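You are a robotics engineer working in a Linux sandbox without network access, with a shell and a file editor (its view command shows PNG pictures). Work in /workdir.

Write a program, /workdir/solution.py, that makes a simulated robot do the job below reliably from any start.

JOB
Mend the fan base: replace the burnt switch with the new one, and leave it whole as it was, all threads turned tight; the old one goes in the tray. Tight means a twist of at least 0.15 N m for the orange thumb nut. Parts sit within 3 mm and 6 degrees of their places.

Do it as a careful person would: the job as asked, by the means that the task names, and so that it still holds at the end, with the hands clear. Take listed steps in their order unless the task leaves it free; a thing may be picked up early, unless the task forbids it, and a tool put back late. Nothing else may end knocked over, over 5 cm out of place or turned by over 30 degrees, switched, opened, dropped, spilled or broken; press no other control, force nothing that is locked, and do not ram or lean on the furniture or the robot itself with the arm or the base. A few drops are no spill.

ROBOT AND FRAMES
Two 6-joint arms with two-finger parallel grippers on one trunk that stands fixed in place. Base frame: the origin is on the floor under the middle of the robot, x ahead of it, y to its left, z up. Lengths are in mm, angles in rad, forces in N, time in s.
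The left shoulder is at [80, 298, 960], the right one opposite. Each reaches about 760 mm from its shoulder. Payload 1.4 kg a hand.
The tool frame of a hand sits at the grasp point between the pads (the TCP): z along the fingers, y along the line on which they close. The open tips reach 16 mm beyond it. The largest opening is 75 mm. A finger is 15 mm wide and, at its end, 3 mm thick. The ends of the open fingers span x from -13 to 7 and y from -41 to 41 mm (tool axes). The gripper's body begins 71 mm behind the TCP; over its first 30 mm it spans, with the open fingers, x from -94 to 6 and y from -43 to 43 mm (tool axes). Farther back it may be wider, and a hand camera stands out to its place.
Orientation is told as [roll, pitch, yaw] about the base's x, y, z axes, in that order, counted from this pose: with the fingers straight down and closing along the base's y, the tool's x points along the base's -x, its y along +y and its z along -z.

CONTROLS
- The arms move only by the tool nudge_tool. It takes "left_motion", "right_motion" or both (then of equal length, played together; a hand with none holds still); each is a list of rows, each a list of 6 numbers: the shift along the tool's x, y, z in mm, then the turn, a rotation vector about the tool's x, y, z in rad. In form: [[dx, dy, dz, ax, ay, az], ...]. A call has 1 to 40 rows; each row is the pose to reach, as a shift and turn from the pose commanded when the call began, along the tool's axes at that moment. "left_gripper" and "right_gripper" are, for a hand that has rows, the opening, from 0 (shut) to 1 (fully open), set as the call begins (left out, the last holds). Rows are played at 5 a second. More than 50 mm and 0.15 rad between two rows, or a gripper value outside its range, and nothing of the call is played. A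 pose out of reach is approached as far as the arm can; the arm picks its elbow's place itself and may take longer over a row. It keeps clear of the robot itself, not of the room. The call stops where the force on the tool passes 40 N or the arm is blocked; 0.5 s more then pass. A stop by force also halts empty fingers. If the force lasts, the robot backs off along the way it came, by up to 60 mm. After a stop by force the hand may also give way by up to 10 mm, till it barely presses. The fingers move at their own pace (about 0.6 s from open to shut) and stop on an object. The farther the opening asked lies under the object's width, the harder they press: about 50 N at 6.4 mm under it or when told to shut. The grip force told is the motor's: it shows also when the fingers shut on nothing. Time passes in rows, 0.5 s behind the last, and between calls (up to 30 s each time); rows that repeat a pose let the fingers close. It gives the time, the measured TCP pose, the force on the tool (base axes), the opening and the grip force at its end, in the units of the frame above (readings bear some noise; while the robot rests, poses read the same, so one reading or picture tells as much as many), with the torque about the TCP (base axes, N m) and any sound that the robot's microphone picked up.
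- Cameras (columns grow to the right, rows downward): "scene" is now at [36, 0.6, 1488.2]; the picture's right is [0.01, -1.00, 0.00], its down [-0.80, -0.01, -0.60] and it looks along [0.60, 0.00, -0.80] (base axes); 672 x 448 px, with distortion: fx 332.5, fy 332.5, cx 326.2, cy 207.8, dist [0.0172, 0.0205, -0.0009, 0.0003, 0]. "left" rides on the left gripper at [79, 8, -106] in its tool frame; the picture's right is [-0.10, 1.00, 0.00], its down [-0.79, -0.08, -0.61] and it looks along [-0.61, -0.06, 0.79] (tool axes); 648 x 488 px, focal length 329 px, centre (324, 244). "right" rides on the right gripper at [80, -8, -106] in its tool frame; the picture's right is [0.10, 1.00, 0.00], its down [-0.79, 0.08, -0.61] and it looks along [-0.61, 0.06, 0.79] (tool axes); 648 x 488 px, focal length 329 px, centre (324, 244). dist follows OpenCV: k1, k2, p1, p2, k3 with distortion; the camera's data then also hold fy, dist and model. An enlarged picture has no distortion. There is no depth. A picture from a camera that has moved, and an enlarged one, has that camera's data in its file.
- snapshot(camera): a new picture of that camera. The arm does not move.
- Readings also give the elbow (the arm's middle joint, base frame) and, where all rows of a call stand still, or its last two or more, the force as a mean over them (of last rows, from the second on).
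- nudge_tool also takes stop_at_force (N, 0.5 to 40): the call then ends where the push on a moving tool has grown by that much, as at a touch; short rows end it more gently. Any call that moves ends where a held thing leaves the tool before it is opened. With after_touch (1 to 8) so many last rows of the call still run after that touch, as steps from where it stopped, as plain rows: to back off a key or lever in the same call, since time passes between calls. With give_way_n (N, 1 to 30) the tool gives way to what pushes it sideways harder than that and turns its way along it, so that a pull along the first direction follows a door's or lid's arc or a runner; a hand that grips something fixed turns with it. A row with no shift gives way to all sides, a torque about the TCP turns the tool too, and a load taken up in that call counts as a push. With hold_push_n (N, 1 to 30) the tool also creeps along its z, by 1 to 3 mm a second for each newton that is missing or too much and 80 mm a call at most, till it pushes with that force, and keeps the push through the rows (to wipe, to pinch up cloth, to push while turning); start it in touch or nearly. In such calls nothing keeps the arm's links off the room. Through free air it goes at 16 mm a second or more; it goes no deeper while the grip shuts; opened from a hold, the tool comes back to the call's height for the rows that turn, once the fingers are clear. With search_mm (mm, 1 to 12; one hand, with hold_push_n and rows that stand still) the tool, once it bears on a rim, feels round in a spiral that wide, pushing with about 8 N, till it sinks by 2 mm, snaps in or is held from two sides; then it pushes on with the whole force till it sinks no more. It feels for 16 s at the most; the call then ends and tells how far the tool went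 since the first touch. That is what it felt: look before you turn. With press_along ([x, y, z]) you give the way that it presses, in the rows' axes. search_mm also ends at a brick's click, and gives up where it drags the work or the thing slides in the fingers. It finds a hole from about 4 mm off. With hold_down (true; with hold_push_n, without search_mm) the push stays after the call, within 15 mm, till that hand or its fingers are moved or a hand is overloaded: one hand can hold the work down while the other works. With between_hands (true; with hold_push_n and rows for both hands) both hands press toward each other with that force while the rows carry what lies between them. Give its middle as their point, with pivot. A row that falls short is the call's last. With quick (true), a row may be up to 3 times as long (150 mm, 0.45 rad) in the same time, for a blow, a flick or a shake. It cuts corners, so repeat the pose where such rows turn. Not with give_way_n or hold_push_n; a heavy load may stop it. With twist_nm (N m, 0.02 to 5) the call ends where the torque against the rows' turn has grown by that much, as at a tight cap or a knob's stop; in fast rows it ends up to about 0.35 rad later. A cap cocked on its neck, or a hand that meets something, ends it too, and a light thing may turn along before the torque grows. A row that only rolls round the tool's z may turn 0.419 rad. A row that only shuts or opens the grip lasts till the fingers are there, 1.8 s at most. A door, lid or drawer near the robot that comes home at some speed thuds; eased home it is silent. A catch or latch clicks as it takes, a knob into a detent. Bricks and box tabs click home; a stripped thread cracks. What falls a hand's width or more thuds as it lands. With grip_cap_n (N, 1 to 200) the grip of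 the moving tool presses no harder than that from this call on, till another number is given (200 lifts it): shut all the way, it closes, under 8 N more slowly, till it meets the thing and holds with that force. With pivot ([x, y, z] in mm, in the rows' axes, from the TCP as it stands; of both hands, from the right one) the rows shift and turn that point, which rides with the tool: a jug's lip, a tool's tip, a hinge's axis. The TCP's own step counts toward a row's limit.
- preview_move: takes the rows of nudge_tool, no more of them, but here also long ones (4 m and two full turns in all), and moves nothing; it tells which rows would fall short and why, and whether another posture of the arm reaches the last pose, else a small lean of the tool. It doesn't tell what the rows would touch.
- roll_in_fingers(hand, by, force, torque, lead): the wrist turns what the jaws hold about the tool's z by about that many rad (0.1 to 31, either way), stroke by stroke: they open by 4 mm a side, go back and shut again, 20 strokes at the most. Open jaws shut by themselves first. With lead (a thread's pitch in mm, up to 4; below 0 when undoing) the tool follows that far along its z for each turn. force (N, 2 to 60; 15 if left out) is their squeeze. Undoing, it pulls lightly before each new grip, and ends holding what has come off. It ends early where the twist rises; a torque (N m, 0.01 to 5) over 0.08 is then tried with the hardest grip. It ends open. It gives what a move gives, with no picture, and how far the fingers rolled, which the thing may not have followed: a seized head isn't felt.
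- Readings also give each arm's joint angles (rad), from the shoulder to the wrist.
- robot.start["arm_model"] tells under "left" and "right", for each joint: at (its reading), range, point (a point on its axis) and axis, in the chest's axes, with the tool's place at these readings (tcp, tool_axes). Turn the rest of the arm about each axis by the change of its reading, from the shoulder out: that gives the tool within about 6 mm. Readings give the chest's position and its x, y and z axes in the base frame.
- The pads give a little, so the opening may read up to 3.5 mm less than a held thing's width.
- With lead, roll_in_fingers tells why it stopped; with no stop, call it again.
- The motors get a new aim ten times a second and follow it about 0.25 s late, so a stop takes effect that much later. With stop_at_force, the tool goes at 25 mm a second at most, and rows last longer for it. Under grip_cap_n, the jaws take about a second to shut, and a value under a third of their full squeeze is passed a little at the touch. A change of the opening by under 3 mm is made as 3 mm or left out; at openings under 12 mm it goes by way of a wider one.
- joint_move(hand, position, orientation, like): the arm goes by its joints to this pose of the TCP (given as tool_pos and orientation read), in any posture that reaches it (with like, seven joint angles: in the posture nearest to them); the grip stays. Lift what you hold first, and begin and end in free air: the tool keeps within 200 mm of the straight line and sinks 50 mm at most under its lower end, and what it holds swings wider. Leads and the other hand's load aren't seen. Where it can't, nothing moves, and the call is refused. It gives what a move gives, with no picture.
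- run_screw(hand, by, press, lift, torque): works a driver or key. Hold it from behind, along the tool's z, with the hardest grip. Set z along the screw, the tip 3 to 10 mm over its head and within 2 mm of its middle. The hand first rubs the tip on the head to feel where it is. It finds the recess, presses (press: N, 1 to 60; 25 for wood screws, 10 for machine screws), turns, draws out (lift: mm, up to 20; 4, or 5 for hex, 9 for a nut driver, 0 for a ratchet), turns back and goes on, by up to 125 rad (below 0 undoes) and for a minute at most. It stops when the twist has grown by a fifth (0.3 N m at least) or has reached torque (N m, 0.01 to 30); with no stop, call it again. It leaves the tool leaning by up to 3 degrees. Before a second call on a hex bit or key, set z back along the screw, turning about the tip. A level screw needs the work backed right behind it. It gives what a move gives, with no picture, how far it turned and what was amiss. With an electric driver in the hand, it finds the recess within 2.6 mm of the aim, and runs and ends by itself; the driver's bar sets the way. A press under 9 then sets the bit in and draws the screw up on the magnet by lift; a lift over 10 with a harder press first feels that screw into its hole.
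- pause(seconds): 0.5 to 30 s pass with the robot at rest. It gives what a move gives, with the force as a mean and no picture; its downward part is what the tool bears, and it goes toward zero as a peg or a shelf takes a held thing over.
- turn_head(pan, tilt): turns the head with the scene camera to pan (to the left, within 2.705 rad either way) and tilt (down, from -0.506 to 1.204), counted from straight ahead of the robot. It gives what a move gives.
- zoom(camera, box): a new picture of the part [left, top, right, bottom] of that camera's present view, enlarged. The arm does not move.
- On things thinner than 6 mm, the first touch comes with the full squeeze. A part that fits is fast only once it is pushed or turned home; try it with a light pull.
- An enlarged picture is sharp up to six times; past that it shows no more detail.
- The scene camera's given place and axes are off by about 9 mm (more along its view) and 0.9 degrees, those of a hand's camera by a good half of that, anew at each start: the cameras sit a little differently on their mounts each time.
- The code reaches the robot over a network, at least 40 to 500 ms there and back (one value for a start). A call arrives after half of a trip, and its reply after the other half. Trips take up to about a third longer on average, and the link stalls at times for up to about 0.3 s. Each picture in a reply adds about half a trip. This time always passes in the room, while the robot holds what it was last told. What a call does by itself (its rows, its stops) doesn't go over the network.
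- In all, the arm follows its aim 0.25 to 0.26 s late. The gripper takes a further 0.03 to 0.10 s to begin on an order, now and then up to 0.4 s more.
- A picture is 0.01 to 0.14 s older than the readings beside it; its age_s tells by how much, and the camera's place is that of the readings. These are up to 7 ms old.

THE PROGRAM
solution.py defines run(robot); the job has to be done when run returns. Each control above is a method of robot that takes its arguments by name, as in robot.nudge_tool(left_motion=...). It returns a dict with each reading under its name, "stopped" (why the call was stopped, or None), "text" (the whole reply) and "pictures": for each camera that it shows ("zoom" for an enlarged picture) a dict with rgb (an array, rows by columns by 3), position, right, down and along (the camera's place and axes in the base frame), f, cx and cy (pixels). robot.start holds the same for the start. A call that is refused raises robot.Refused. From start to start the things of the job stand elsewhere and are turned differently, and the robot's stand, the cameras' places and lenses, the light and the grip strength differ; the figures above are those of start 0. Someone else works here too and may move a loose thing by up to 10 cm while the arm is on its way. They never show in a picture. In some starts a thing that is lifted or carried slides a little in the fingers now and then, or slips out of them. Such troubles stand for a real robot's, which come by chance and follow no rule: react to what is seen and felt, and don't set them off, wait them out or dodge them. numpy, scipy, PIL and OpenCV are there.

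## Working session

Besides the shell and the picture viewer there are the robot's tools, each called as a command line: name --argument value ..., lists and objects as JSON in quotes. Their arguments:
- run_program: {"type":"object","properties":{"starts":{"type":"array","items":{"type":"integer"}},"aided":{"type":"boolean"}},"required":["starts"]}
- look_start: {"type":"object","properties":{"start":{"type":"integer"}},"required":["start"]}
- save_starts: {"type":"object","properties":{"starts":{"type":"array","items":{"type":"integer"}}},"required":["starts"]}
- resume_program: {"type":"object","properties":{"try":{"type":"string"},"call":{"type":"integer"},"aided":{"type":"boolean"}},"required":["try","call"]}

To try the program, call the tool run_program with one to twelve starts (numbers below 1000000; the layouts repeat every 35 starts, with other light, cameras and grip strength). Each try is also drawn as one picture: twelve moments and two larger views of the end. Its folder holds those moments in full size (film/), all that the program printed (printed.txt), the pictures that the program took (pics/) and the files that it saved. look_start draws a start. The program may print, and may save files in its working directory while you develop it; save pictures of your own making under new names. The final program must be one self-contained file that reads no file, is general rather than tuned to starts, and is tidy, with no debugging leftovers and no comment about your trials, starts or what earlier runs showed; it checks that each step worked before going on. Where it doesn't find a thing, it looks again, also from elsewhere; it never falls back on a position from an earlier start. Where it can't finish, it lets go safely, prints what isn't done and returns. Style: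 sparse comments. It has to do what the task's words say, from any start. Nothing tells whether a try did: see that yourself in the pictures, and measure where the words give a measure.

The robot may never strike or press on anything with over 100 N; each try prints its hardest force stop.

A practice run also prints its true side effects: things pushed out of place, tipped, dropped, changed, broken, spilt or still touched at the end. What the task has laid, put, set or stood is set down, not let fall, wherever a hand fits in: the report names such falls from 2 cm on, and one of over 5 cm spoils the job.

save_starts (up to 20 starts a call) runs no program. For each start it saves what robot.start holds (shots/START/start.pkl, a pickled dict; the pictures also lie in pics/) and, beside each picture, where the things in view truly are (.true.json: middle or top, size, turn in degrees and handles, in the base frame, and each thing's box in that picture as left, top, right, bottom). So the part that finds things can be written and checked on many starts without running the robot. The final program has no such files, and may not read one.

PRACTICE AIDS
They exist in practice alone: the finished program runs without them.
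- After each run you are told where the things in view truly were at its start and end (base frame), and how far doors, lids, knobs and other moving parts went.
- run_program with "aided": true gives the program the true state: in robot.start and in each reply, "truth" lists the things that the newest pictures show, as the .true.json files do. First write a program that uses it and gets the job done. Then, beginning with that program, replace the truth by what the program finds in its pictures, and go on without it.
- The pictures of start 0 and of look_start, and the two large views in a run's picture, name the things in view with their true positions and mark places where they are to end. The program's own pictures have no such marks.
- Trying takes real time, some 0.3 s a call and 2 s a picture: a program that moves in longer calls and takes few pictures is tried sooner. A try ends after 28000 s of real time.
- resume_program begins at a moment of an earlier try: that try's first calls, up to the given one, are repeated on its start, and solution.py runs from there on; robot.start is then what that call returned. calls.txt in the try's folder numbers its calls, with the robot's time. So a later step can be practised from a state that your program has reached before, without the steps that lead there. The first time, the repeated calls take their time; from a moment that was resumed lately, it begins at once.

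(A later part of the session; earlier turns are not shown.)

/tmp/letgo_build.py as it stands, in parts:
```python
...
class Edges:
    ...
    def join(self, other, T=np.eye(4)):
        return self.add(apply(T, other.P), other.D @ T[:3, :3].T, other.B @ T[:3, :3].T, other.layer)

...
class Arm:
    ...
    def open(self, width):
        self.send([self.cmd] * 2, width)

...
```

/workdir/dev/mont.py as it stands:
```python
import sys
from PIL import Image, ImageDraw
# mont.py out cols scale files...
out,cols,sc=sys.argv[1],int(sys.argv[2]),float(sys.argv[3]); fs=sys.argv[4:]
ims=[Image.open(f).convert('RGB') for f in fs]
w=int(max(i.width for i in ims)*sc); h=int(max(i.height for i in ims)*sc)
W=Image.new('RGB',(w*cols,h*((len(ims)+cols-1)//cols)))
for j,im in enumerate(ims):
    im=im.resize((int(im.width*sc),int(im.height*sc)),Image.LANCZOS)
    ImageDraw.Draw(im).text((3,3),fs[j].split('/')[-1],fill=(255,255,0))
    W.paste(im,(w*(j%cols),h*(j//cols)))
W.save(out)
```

```bash
cd /workdir; sed -n 2068,2548p solution.py
```

```text
        raise Trouble('the tray is not where it was')

    def measure(self, part):
        """Sees how a part sits in the fingers."""
        arm = part.arm
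        view = arm.close_up(apply(arm.pose @ part.in_hand, part.shape.corners), 10)
        others = self.room.obstacles(view, part)

        def fit_near(held, slide, turn):
            spread = spread_about(inv(held) @ shift(z=8), [slide, 0.4, slide, .012, turn, .012])
            return track(view, part.shape, inv(arm.mount) @ held, spread, others)

        fit = fit_near(part.in_hand, 1.5, 0.06)
        if not part.matches(view, fit, others):
            fit = fit_near(part.in_hand, 4.5, 0.18)
        if fit.share < 0.45 and not part.small:
            swung = [shift(z=8) @ pose(ry(angle)) @ shift(z=2) @ part.in_hand for angle in span(80 * DEG, 20 * DEG)]
            far = max((fit_near(held, 7, 0.1) for held in swung), key=lambda fit: fit.share * fit.count)
            fit = far if far.share > max(0.45, fit.share + 0.15) else fit
        seen = part.matches(view, fit, others)
        if seen:
            part.in_hand = arm.mount @ part.right_way(view, fit.T, others)
        return seen

    def observe(self, part):
        """Sees how a held part stands to the base."""
        oriented, before = self.orient(part.arm), part.in_hand
        self.measure(part)
        if part.slid or gap(before, part.in_hand)[1] > 60 * DEG:
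            raise Trouble(f'the {part.name} has slid in the fingers')
        if not oriented or part is self.room.cover:
            self.observe_from_above(part)

    def observe_from_above(self, part):
        """The same with the head's camera, for a part that hides the base from the hand's."""
        room, T = self.room, part.arm.pose @ part.in_hand
        if not room.frame.inside(room.frame.pixel(T[:3, 3]), 90):
            room.face(room.base.middle)
        view = room.scene(np.r_[apply(T, part.shape.corners), apply(room.base.pose, room.base.shape.corners)], 10)
        room.register(view)
        back = inv(view.cam)
        for sigmas in ([2.5, 2.5, 1.5], [8, 8, 8]):
            spread = spread_about(inv(T) @ shift(*T[:3, 3]), sigmas + [.008, .008, .02])
            fit = track(view, part.shape, back @ T, spread, placed(room.robot_solids(), back))
            if fit.count > 30 and fit.share > 0.45:
                part.arm.amend((view.cam @ fit.T - T)[:3, 3])
                part.in_hand = inv(part.arm.pose) @ view.cam @ fit.T
                return

    # ------------------------------------------------------------ taking and letting go

    def headroom(self, part, tool):
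        """How far the tool has to rise for its tips to be over the part."""
        return apply(part.pose, part.shape.corners)[:, 2].max() - apply(tool, [1, 0, 16])[2] + 4

    def check_grip(self, arm, part, width):
        if not -4.5 < arm.width - width < 1.3:
            raise Trouble(f'the fingers missed the {part.name}')

    def between_pads(self, arm, part, T):
        """A part's pose in the tool frame, once the pads have shut on it at T."""
        held = inv(arm.pose) @ T
        line = held[1, :3]
        axis = unit(line * [1, 1, 0] + [0, 0, round(line[2])]) if part in self.room.nuts else unit(np.round(line))
        R = held[:3, :3] if line @ axis < np.cos(14 * DEG) else swing(held[:3, :3] @ axis, Y_AXIS) @ held[:3, :3]
        pads, across = apply(inv(held), [1, 0, 11]), part.shape.corners @ R[1]
        return pose(R, [1, 0, 11] - R @ pads + Y_AXIS * (R[1] @ pads - (across.min() + across.max()) / 2))

    def hold(self, arm, part, in_hand, width):
        part.arm, part.width, part.seated, part.lost = arm, width, False, False
        part.in_hand = part.as_gripped = in_hand

    def take(self, part, arm, grip, width, opening):
        """Picks a part up; False if it lies so far from where it was thought that the grip has to be chosen anew."""
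        self.use(arm)
        planned, seated = part.pose, part.seated
        over, way = self.headroom(part, planned @ grip), UP if part.small else planned[:3, 2]
        self.travel(arm, raised(planned @ grip, over + 22, way), opening)
        for height, within in ((over, part.doubt), (0, 2)):
            # Should a blind grip fail, the part has to be looked at anew.
            part.lost = not seated and self.hidden(arm, part)
            if not (self.orient(arm) if seated or part.lost else self.locate(arm, part, within)):
                raise Trouble(f'the {part.name} is not to be seen from the hand')
            moved, turned_by = gap(planned, part.pose)
            if moved > 7 or turned_by > 7 * DEG or part.seated != seated:
                return False
            arm.aim = part.pose @ grip
            arm.settle(raised(arm.aim, height, way), 1.2 if height else 0.7, 9 if height else over, way)
        arm.shut(part.squeeze)
        self.check_grip(arm, part, width)
        held = self.between_pads(arm, part, part.pose)
        if not arm.pull(32):
            raise Trouble(f'the {part.name} does not come loose')
        self.hold(arm, part, held, width)
        arm.follow([raised(arm.aim, part.lift)], rest=1, step=8)
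        self.measure(part)
        return True

    def drag(self, part, arm, tool, way):
        """Presses lightly on a part with the shut fingers and slides it along."""
        self.use(arm)
        self.travel(arm, raised(tool, 30), 0)
        self.orient(arm)
        arm.aim = raised(tool, 6)
        arm.settle(arm.aim, 1.5, 24)
        end = shift(*way) @ arm.sink(arm.aim, 22, 6)
        for _ in range(2):
            arm.follow([end], rest=1, step=3)
            arm.steer(end, [1, 1, 0, 0, 0, 0])
        part.pose = shift(*way) @ part.pose
        arm.follow([raised(arm.pose, 55)], rest=1, step=8)
        arm.open(75)

    def let_go(self, part):
        arm = part.arm
        arm.relax()
        part.pose = arm.pose @ part.in_hand
        arm.open(part.opening(part.width))
        part.arm = None
        arm.follow([raised(arm.pose, self.headroom(part, arm.pose) + 12)], rest=1, step=8)

    def put_down(self, part, target, in_tray=False):
        arm, room = part.arm, self.room
        self.travel(arm, raised(target, 45 if in_tray else 25) @ inv(part.in_hand))
        slack = 9 if self.orient(arm) or in_tray else 17
        self.measure(part)
        if in_tray:
            target = self.locate_tray(arm) @ target
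        arm.aim = target @ inv(part.in_hand)
        if not np.isfinite(ease(arm, room.terrain(), raised(arm.aim, 6)[None], part.opening(part.width), 20)[0]):
            raise Trouble(f'the {part.name} has slid in the fingers')
        arm.settle(raised(arm.aim, 8), 2)
        arm.sink(raised(arm.aim, 8), 30, 4)
        if arm.force[2] < 4 or (arm.pose @ part.in_hand)[2, 3] > target[2, 3] + slack:
            raise Trouble(f'the {part.name} did not meet the table where expected')
        self.let_go(part)
        level = room.lying(part, part.pose, 25 * DEG)
        part.pose = part.pose if level is None else level
        self.confirm(arm, part, 3)

    def let_down(self, part):
        """Lowers a part by feel until something bears it, and lets go."""
        arm = part.arm
        arm.sink(arm.pose, arm.pose[2, 3] - self.room.table, 6, 4)
        if arm.force[2] < 6:
            raise Trouble(f'nothing bears the {part.name}')
        self.let_go(part)

    def recover(self, afresh):
        """Gets the hand that is out into free air; notes if it has lost what it held, and lets go of what is fast.

        afresh: an empty hand has to see anew how it stands to the base."""
        for arm in self.room.arms:
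            part = self.load(arm)
            if arm.resting:
                continue
            if arm.aim is not None:
                arm.shunned.append(arm.aim)
            try:
                if part:
                    arm.shut(part.squeeze)
                if part and abs(arm.width - part.width) > 5:
                    part.width = arm.width
                    if arm.width < 10 or not part.small or not self.measure(part):
                        part.pose, part.arm, part.lost = arm.pose @ part.in_hand, None, True
                if not self.load(arm):
                    arm.open(min(75, max(arm.width + 10, 30)))
                    if afresh:
                        arm.doubt, arm.fixed_at = FIRST_DOUBT, None
                if arm.pose[2, 3] > self.room.table + 170:
                    continue
                if arm.pull(32):
                    arm.follow([raised(arm.pose, 20)], rest=1, step=8)
                elif self.load(arm):
                    self.let_go(part)
                    part.lost = True
            except (Trouble, self.room.robot.Refused) as trouble:
                print(trouble)


# ---------------------------------------------------------------- the job

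TIGHT = 0.42  # as read; the joints' friction makes up about 0.1 N m of it
LIGHT_GRIP, HARD_GRIP = 25, 45


class Repair(Hands):
    """Takes the base apart, swaps the switches and puts it together again."""

    def insist(self, step, *things, tries=12):
        """Repeats a step until it reports that it is done."""
        troubles = []
        for _ in range(3 * tries):
            try:
                if step(*things):
                    return
            except (Trouble, ValueError, self.room.robot.Refused) as trouble:
                troubles.append(trouble)
                self.recover(afresh=len(troubles) % 2 == 0)
                if len(troubles) == tries:
                    break
        raise Trouble(troubles[-1] if troubles else 'it did not come right')

    def carry(self, part, goal_for):
        """Gets a part into a hand, and gives the place to leave it at if that is its goal; else leaves it on the way."""
        plan = Plan(self.room, part, goal_for(self.room, part))
        if part.arm is None:
            grip = plan.grip()
            if grip is None:
                part.lost = not part.seated
                if part.seated or not part.small or np.isinf(plan.held.min()):
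                    raise Trouble(f'no hand can take the {part.name} to its place')
                self.drag(part, *plan.drag())
                return None
            if not self.take(part, *grip):
                return None
        target, last = plan.place()
        if last:
            return target
        self.put_down(part, target)
        part.stopovers += 1
        return None

    def find(self, part):
        if part.lost:
            self.search(part)

    def set_aside(self, part):
        self.find(part)
        if part.arm is None and self.room.lying(part, part.pose) is not None and self.room.out_of_the_way(part):
            part.reserved = []
            return True
        target = self.carry(part, parking)
        if target is not None:
            self.put_down(part, target)
        return False

    def discard(self, part):
        self.find(part)
        if not self.room.in_tray(part):
            target = self.carry(part, tray_floor)
            if target is not None:
                self.put_down(part, target, in_tray=True)
        return self.room.in_tray(part)

    # ------------------------------------------------------------ seating

    def align(self, part, home, height, near):
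        """Brings a held part to that height over its seat."""
        arm = part.arm
        for k in range(3):
            arm.aim = raised(home, height) @ inv(part.in_hand)
            arm.settle(arm.aim, 0.75 * near)
            self.observe(part)
            arm.aim = raised(home, height) @ inv(part.in_hand)
            miss = arm.miss(arm.aim)
            if np.linalg.norm(miss[:2]) < near and abs(miss[2]) < 3 and np.linalg.norm(miss[3:]) < (1 + near / 2) * DEG:
                return

    def lower(self, part, home, aside):
        """Lowers a part through the narrow places over its seat; gives whether it got through."""
        arm, nut, mouth = part.arm, part in self.room.nuts, part.mouths[-1]
        self.align(part, home @ shift(*aside), part.mouths[0] + 4, 1.2)
        arm.heard = ''
        arm.aim = arm.sink(arm.aim, part.mouths[0] + 18, 4 if nut else 5)
        for _ in part.mouths:
            if nut or (part is self.room.cover and (arm.pose @ part.in_hand - home)[2, 3] > mouth / 2):
                arm.feel_in()
                self.measure(part)
        off = untwist(inv(home) @ arm.pose @ part.in_hand)
        # A cover that has only one hole over its stud lies askew.
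        askew = part is self.room.cover and np.linalg.norm(off[3:]) > 2.6 * DEG
        return off[2] < (mouth if nut else mouth / 2) and np.linalg.norm(off[:2]) < 7 and not askew

    def enter(self, part, home):
        """Brings a held part into its seat. One that does not go in is set down, to be gripped anew."""
        arm = part.arm
        self.travel(arm, raised(home, part.lift) @ inv(part.in_hand))
        self.observe(part)
        for aside in [(0, 0), (0, 0), (1.5, 0), (-1.5, 0), (0, 1.5), (0, -1.5)]:
            if self.lower(part, home, aside):
                return
            arm.follow([raised(arm.pose, part.mouths[0] - part.mouths[-1] + 9)], rest=1, step=4)
        arm.follow([raised(home, part.lift) @ inv(part.in_hand)], rest=1, step=5)
        arm.shunned.append(arm.aim)
        self.set_aside(part)
        raise Trouble(f'the {part.name} does not go into its seat')

    def put_back(self, part):
        self.find(part)
        home = self.carry(part, in_seat)
        if home is None:
            return False
        arm = part.arm
        self.enter(part, home)
        if 'snap' not in arm.heard:
            arm.sink(arm.aim, 26, part.push)
        fast, arm.heard = part is not self.room.new or 'snap' in arm.heard, ''
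        self.let_go(part)
        return self.check_seat(arm, part, home) and fast

    def check_seat(self, arm, part, expected):
        part.pose = expected
        self.confirm(arm, part, 2)
        return part.seated

    # ------------------------------------------------------------ thumb nuts

    def at_nut(self, nut, tools, more=0.):
        return raised(tools, PITCH * np.clip(nut.turns, 0, THREAD) + more)

    def come_to(self, nut, arm, stroke):
        """Brings the open hand down round a nut on its stud."""
        self.use(arm)
        self.travel(arm, raised(stroke[-1], 24), nut.opening(nut.widths[0]))
        self.orient(arm)
        arm.follow(raised(stroke[::-1], 24), rest=1, turn=0.15)
        if not self.orient(arm):
            raise Trouble('the base is not to be seen')
        arm.aim = self.at_nut(nut, stroke[0])
        arm.settle(arm.aim, 1.2, 18)
        # Should the turning be broken off, the nut has to be looked at anew.
        nut.lost = True

    def turn(self, nut, arm, stroke, force, **stop):
        """Grips a nut and turns it; gives the part of the stroke that was made before the twist rose."""
        if arm.follow(self.at_nut(nut, stroke), 0, wait=1, turn=0.15, grip_cap_n=force, **stop):
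            stroke = stroke[:np.clip(np.argmin([gap(T, arm.pose)[1] for T in stroke]) + 1, 2, len(stroke) - 1)]
        nut.turns += sweep(stroke)
        self.check_grip(arm, nut, nut.widths[0])
        return stroke

    def swing_back(self, nut, arm, stroke):
        begin = self.at_nut(nut, stroke[0])
        arm.follow([*self.at_nut(nut, stroke[::-1], 3), begin], nut.opening(nut.widths[0]), wait=1, turn=0.15)
        miss = np.linalg.norm(arm.miss(begin)[:3])
        if miss > 10:
            raise Trouble(f'the fingers caught on something by the {nut.name}')
        arm.steer(begin, [0.6, 0.6, 0.6, 0, 0, 0])
        if miss > 2.5:
            arm.settle(begin, 1.5)

    def lift_off(self, nut, arm, stroke):
        """Pulls lightly at the nut at the end of a stroke, and keeps it if it comes off."""
        held = self.between_pads(arm, nut, arm.pose @ inv(stroke[-1]) @ turned(nut.home, 2 * np.pi * sweep(stroke)))
        if not arm.pull(7):
            return False
        self.hold(arm, nut, held, nut.widths[0])
        arm.shut(nut.squeeze)
        arm.follow([raised(stroke[-1], nut.lift)], rest=1, step=8)
        self.measure(nut)
        return True

    def undo(self, nut):
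        arm, stroke = stroke_for(self.room, nut)
        self.come_to(nut, arm, stroke)
        while nut.turns < 2 * THREAD:
            self.turn(nut, arm, stroke, LIGHT_GRIP if nut.turns > 0.6 else HARD_GRIP)
            if nut.turns > THREAD - 0.3 and self.lift_off(nut, arm, stroke):
                return
            self.swing_back(nut, arm, stroke)
        raise Trouble(f'the {nut.name} does not come off')

    def take_off(self, nut):
        self.find(nut)
        if nut.seated:
            self.undo(nut)
        return self.set_aside(nut)

    def start_thread(self, nut):
        """Sets a nut on its stud and gives it a first turn under a light push."""
        home = self.carry(nut, on_stud)
        if home is None:
            return
        arm = nut.arm
        self.enter(nut, home)
        pressed = arm.sink(raised(arm.pose, 2), 14, nut.push)
        stroke = about(nut, np.arange(22) * -8 * DEG)
        costs = ease(arm, self.room.terrain(), stroke @ home @ inv(nut.in_hand), nut.opening(nut.width), 18)
        stroke = stroke[:max(7, np.r_[costs > 4, True].argmax())] @ pressed
        arm.follow(stroke, turn=0.15)
        self.let_go(nut)
        if self.check_seat(arm, nut, raised(nut.home, THREAD * PITCH)):
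            nut.turns = THREAD + sweep(stroke)

    def tighten(self, nut, arm, stroke):
        """Turns on slowly with a hard grip; gives whether the nut got tight."""
        arm.shut(HARD_GRIP)
        self.check_grip(arm, nut, nut.widths[0])
        stroke = about(nut, np.arange(min(20, int(-sweep(stroke) * 120))) * -3 * DEG) @ stroke[0]
        for k, T in enumerate(stroke[1:], 2):
            arm.follow([self.at_nut(nut, T)])
            if arm.torque[2] > TIGHT:
                arm.follow([self.at_nut(nut, stroke[k - 2])], nut.opening(nut.widths[0]), wait=1)
                return True
        nut.turns += sweep(stroke)
        self.swing_back(nut, arm, stroke)
        return False

    def put_on(self, nut):
        self.find(nut)
        if not nut.seated:
            self.start_thread(nut)
            return False
        arm, stroke = stroke_for(self.room, nut)
        stroke, proof = stroke[::-1], nut.turns - 1
        self.come_to(nut, arm, stroke)
        while nut.turns > -2.5:
            made = self.turn(nut, arm, stroke, LIGHT_GRIP, twist_nm=0.15)
            if nut.turns < proof:
                proof = -np.inf
                if self.lift_off(nut, arm, made):
                    raise Trouble(f'the {nut.name} has not caught its thread')
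            self.swing_back(nut, arm, made)
            if len(made) < len(stroke) and self.tighten(nut, arm, stroke):
                all_turns_made = abs(nut.turns) < 0.7
                arm.follow([raised(arm.pose, 22)], rest=1, step=8)
                if self.check_seat(arm, nut, nut.home) and nut.turns < (4.5 if all_turns_made else 2.5):
                    return True
                if nut.seated:
                    self.undo(nut)
                raise Trouble(f'the {nut.name} binds before it is down')
        raise Trouble(f'the {nut.name} does not get tight')

    # ------------------------------------------------------------ all of it

    def get_ready(self):
        room = self.room
        for arm in room.arms:
            if arm.frame is None:
                arm.calibrate(View(room.robot.start['pictures'][arm.hand]))
        for arm in sorted(room.arms, key=lambda arm: arm.pose[2, 3]):
            self.rest(arm)
        if not room.top.any():
            room.survey()
        self.search(room.new)
        for part in (room.cover, room.battery):
            goal = parking(room, part)
            plan = Plan(room, part, goal, room.parts)
            costs = (plan.costs(part.home[None], True) + plan.costs(goal.poses)).min((1, 2)) + goal.costs
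            part.reserved = placed(part.shape.solids, goal.poses[costs.argmin()])
        return True

    def withdraw(self, set_down):
        """Sets down what a hand still holds, and takes the hands away."""
        for part in self.room.parts:
            if part.arm:
                set_down(part)
                return False
        for arm in self.room.arms:
            self.rest(arm)
        return True

    def steps(self):
        room = self.room
        return [('find the parts', self.get_ready),
                *[(f'take off the {nut.name}', self.take_off, nut) for nut in room.nuts],
                ('take off the cover', self.set_aside, room.cover),
                ('take out the battery', self.set_aside, room.battery),
                ('put the burnt switch in the tray', self.discard, room.burnt),
                ('fit the new switch', self.put_back, room.new),
                ('put the battery back', self.put_back, room.battery),
                ('put the cover back', self.put_back, room.cover),
                *[(f'screw on the {nut.name}', self.put_on, nut) for nut in room.nuts]]


def run(robot):
    repair = Repair(Room(robot))
    steps = repair.steps()
    for k, (_, *step) in enumerate(steps):
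        try:
            repair.insist(*step)
        except Trouble as trouble:
            print(f'Stopped: {trouble}. Not done: {"; ".join(left[0] for left in steps[k:])}.')
            break
    else:
        print('The switch is replaced and the base is whole again.')
    for set_down in (repair.set_aside, repair.let_down):
        with contextlib.suppress(Trouble):
            return repair.insist(repair.withdraw, set_down, tries=3)
    print('The hands are not clear.')
```

```bash
cd /workdir; python - <<'E'
import glob,os
run='052_start215'
rows=[l.split() for l in open(f'runs/{run}/calls.txt')]
calls=[(int(r[0]),float(r[1])) for r in rows if r[-1] in('snapshot','zoom')]
pics=sorted((f for f in glob.glob(f'runs/{run}/pics/*.png') if not os.path.basename(f).startswith('000')),key=lambda f:int(os.path.basename(f).split('_')[0]))
print(len(calls),len(pics))
calls=calls[-len(pics):]
sel=[(c,t,p) for (c,t),p in zip(calls,pics) if 1540<t<2720]
print(len(sel))
s=sel[::max(1,len(sel)//35)][:36]
for c,t,p in s: print(c,t,os.path.basename(p))
open('/tmp/sel.txt','w').write(' '.join(p for _,_,p in s))
E
python dev/mont.py /tmp/m215.png 6 0.42 $(cat /tmp/sel.txt)
```

```text
340 340
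184
915 1556.4 974_right.png
932 1586.9 991_right.png
959 1618.7 1019_right.png
969 1630.1 1029_zoom.png
991 1657.7 1051_zoom.png
1016 1708.8 1077_right.png
1036 1742.0 1097_right.png
1053 1788.2 1114_zoom.png
1072 1820.7 1134_zoom.png
1095 1867.2 1157_right.png
1115 1889.5 1178_right.png
1134 1921.2 1197_zoom.png
1154 1943.2 1217_zoom.png
1178 1969.5 1241_right.png
1197 1993.1 1261_right.png
1226 2035.5 1290_right.png
1245 2067.9 1309_right.png
1263 2115.5 1328_zoom.png
1283 2149.6 1348_zoom.png
1309 2188.7 1374_zoom.png
1332 2239.7 1398_right.png
1351 2261.4 1417_zoom.png
1369 2283.8 1435_right.png
1388 2331.8 1454_zoom.png
1409 2366.3 1476_zoom.png
1429 2399.4 1496_zoom.png
1453 2420.9 1520_right.png
1473 2470.2 1541_zoom.png
1491 2502.2 1559_right.png
1510 2546.3 1578_zoom.png
1522 2576.4 1590_right.png
1549 2606.3 1618_right.png
1563 2618.4 1632_zoom.png
1574 2633.8 1643_right.png
1594 2656.9 1663_right.png
1609 2668.8 1678_zoom.png
```

View /tmp/m215.png

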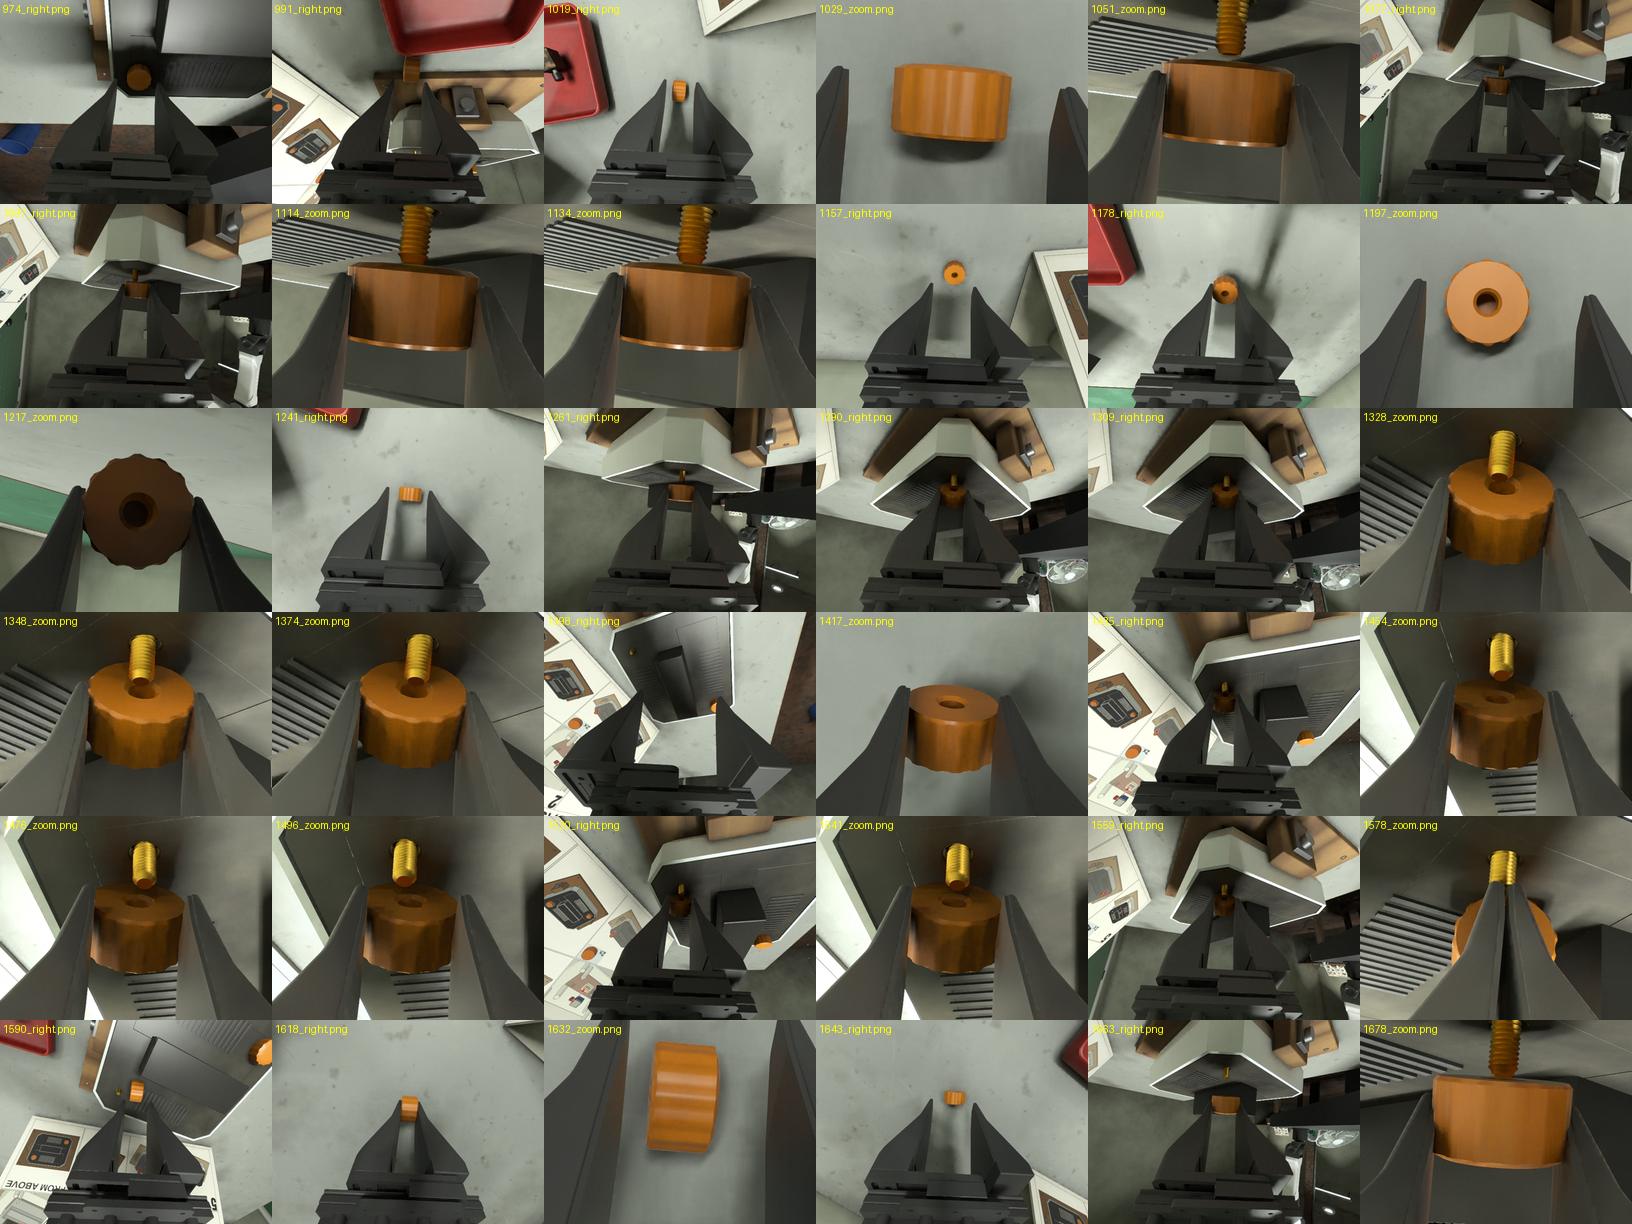

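```bash
cd /workdir; cat > /tmp/sel.py <<'E'
import glob,os,sys
run,a,b,n=sys.argv[1],float(sys.argv[2]),float(sys.argv[3]),int(sys.argv[4])
kind=sys.argv[5] if len(sys.argv)>5 else ''
rows=[l.split() for l in open(f'runs/{run}/calls.txt')]
calls=[(int(r[0]),float(r[1])) for r in rows if r[-1] in('snapshot','zoom')]
pics=sorted((f for f in glob.glob(f'runs/{run}/pics/*.png') if not os.path.basename(f).startswith('000')),key=lambda f:int(os.path.basename(f).split('_')[0]))
sel=[(c,t,p) for (c,t),p in zip(calls[-len(pics):],pics) if a<t<b and 'zoom' not in p]
import numpy as np
s=[sel[i] for i in sorted(set(np.linspace(0,len(sel)-1,min(n,len(sel))).round().astype(int)))]
print(len(sel),' '.join(f"{os.path.basename(p).split('_')[0]}@{t:.0f}" for c,t,p in s),file=sys.stderr)
print(' '.join(p for _,_,p in s))
E
python dev/mont.py /tmp/m216.png 9 0.3 $(python /tmp/sel.py 052_start216 0 3000 81); grep -n "def feel_in" -A28 solution.py
```

```text
1103:    def feel_in(self):
1104-        """Feels round under a light push until what is held drops over the peg that it bears on."""
1105-        self.take(self.robot.nudge_tool(**self.rows([self.cmd] * 4), hold_push_n=6, search_mm=4, press_along=(-self.pose[2, :3]).tolist()))
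1106-        self.resync()
1107-        self.aim = self.pose
1108-
1109-    def pull(self, force):
1110-        """Draws upward with no more than that force; gives whether the hand came up."""
1111-        command, height = self.cmd, self.pose[2, 3]
1112-        for up in np.arange(5, 24 + force / 1.5, 3):
1113-            self.send([raised(command, up)])
1114-            if self.force[2] < -force or np.linalg.norm(self.force) > 35:
1115-                break
1116-            if self.pose[2, 3] > height + 6 and self.force[2] > -8:
1117-                return True
1118-        self.send([command])
1119-        return False
1120-
1121-    def relax(self):
1122-        """Gives way until hardly any force is left."""
1123-        stiffness = STIFFNESS
1124-        for _ in range(7):
1125-            force = self.force
1126-            self.send([shift(*force / max(stiffness, np.linalg.norm(force) / 5)) @ self.cmd])
1127-            if np.linalg.norm(self.force) < 4.5 or stiffness > 4 * STIFFNESS:
1128-                return
1129-            stiffness *= 2 if force @ self.force < 0 else 1
1130-
1131-    def picture(self, box=None):80 004@12 006@14 008@15 010@18 015@32 018@36 024@59 027@65 035@71 038@77 097@264 112@278 115@286 117@289 317@651 330@665 335@676 340@680 362@710 378@726 381@735 388@741 406@767 419@783 423@792 428@797 442@820 447@825 463@845 465@846 481@863 487@890 497@899 500@910 506@915 521@937 537@953 540@966 546@971 559@990 576@1008 580@1026 587@1031 602@1054 608@1059 616@1067 624@1074 646@1095 649@1104 655@1109 678@1142 686@1148 699@1160 706@1166 727@1188 730@1196 736@1202 760@1231 767@1237 802@1295 805@1301 811@1306 825@1324 831@1329 848@1362 851@1371 858@1378 860@1384 921@1572 924@1578 930@1583 943@1601 957@1614 976@1650 979@1654 981@1657 1098@1946 1102@1955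 1104@1958 1127@1984
```

View /tmp/m216.png

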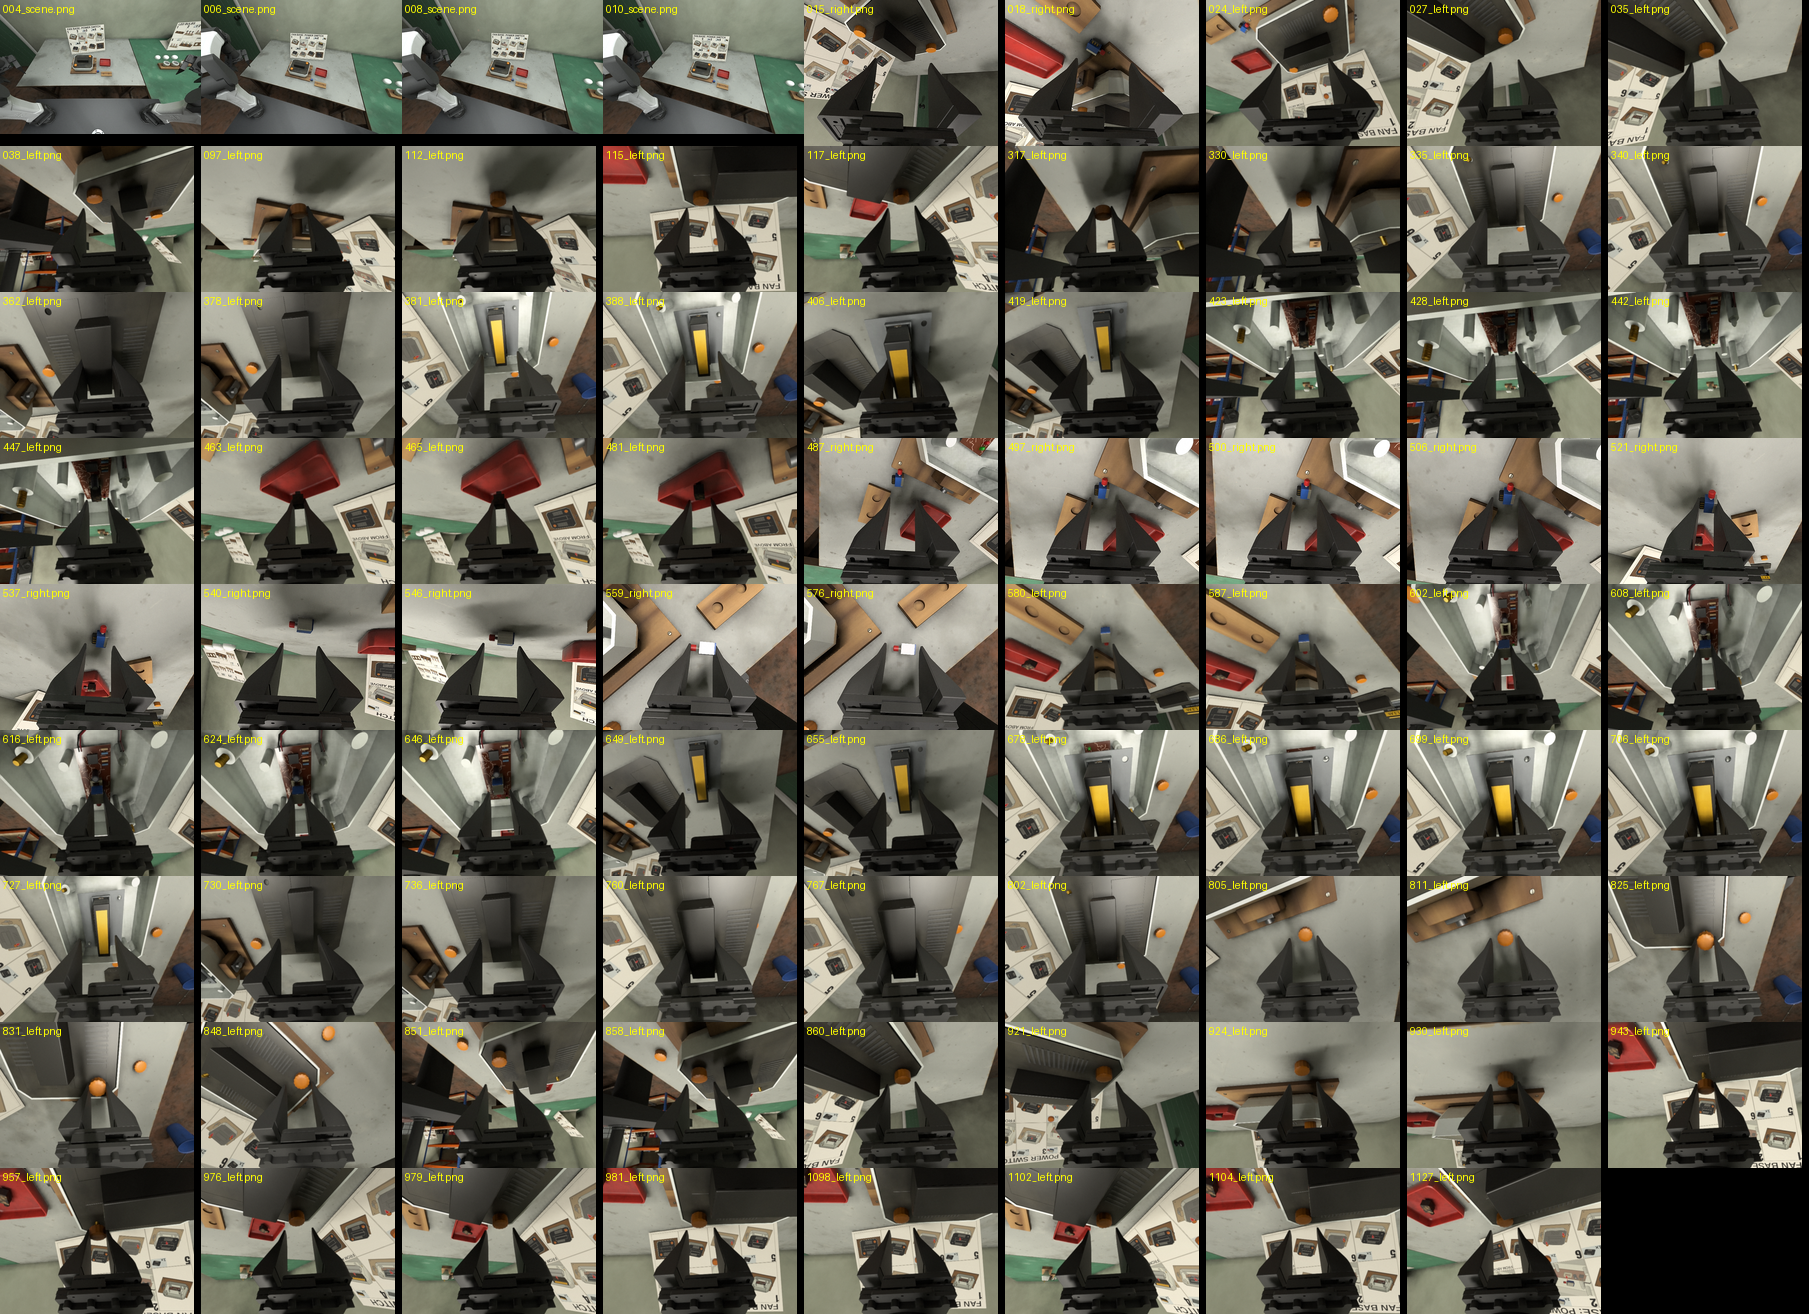

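```bash
cd /workdir; for s in 248 214 217 218 219 220 221 222 223 224; do python dev/mont.py /tmp/m$s.png 11 0.25 $(python /tmp/sel.py 052_start$s 0 3000 110 2>/dev/null); done; ls /tmp/m2??.png
```

```text
/tmp/m208.png
/tmp/m214.png
/tmp/m215.png
/tmp/m216.png
/tmp/m217.png
/tmp/m218.png
/tmp/m219.png
/tmp/m220.png
/tmp/m221.png
/tmp/m222.png
/tmp/m223.png
/tmp/m224.png
/tmp/m248.png
```

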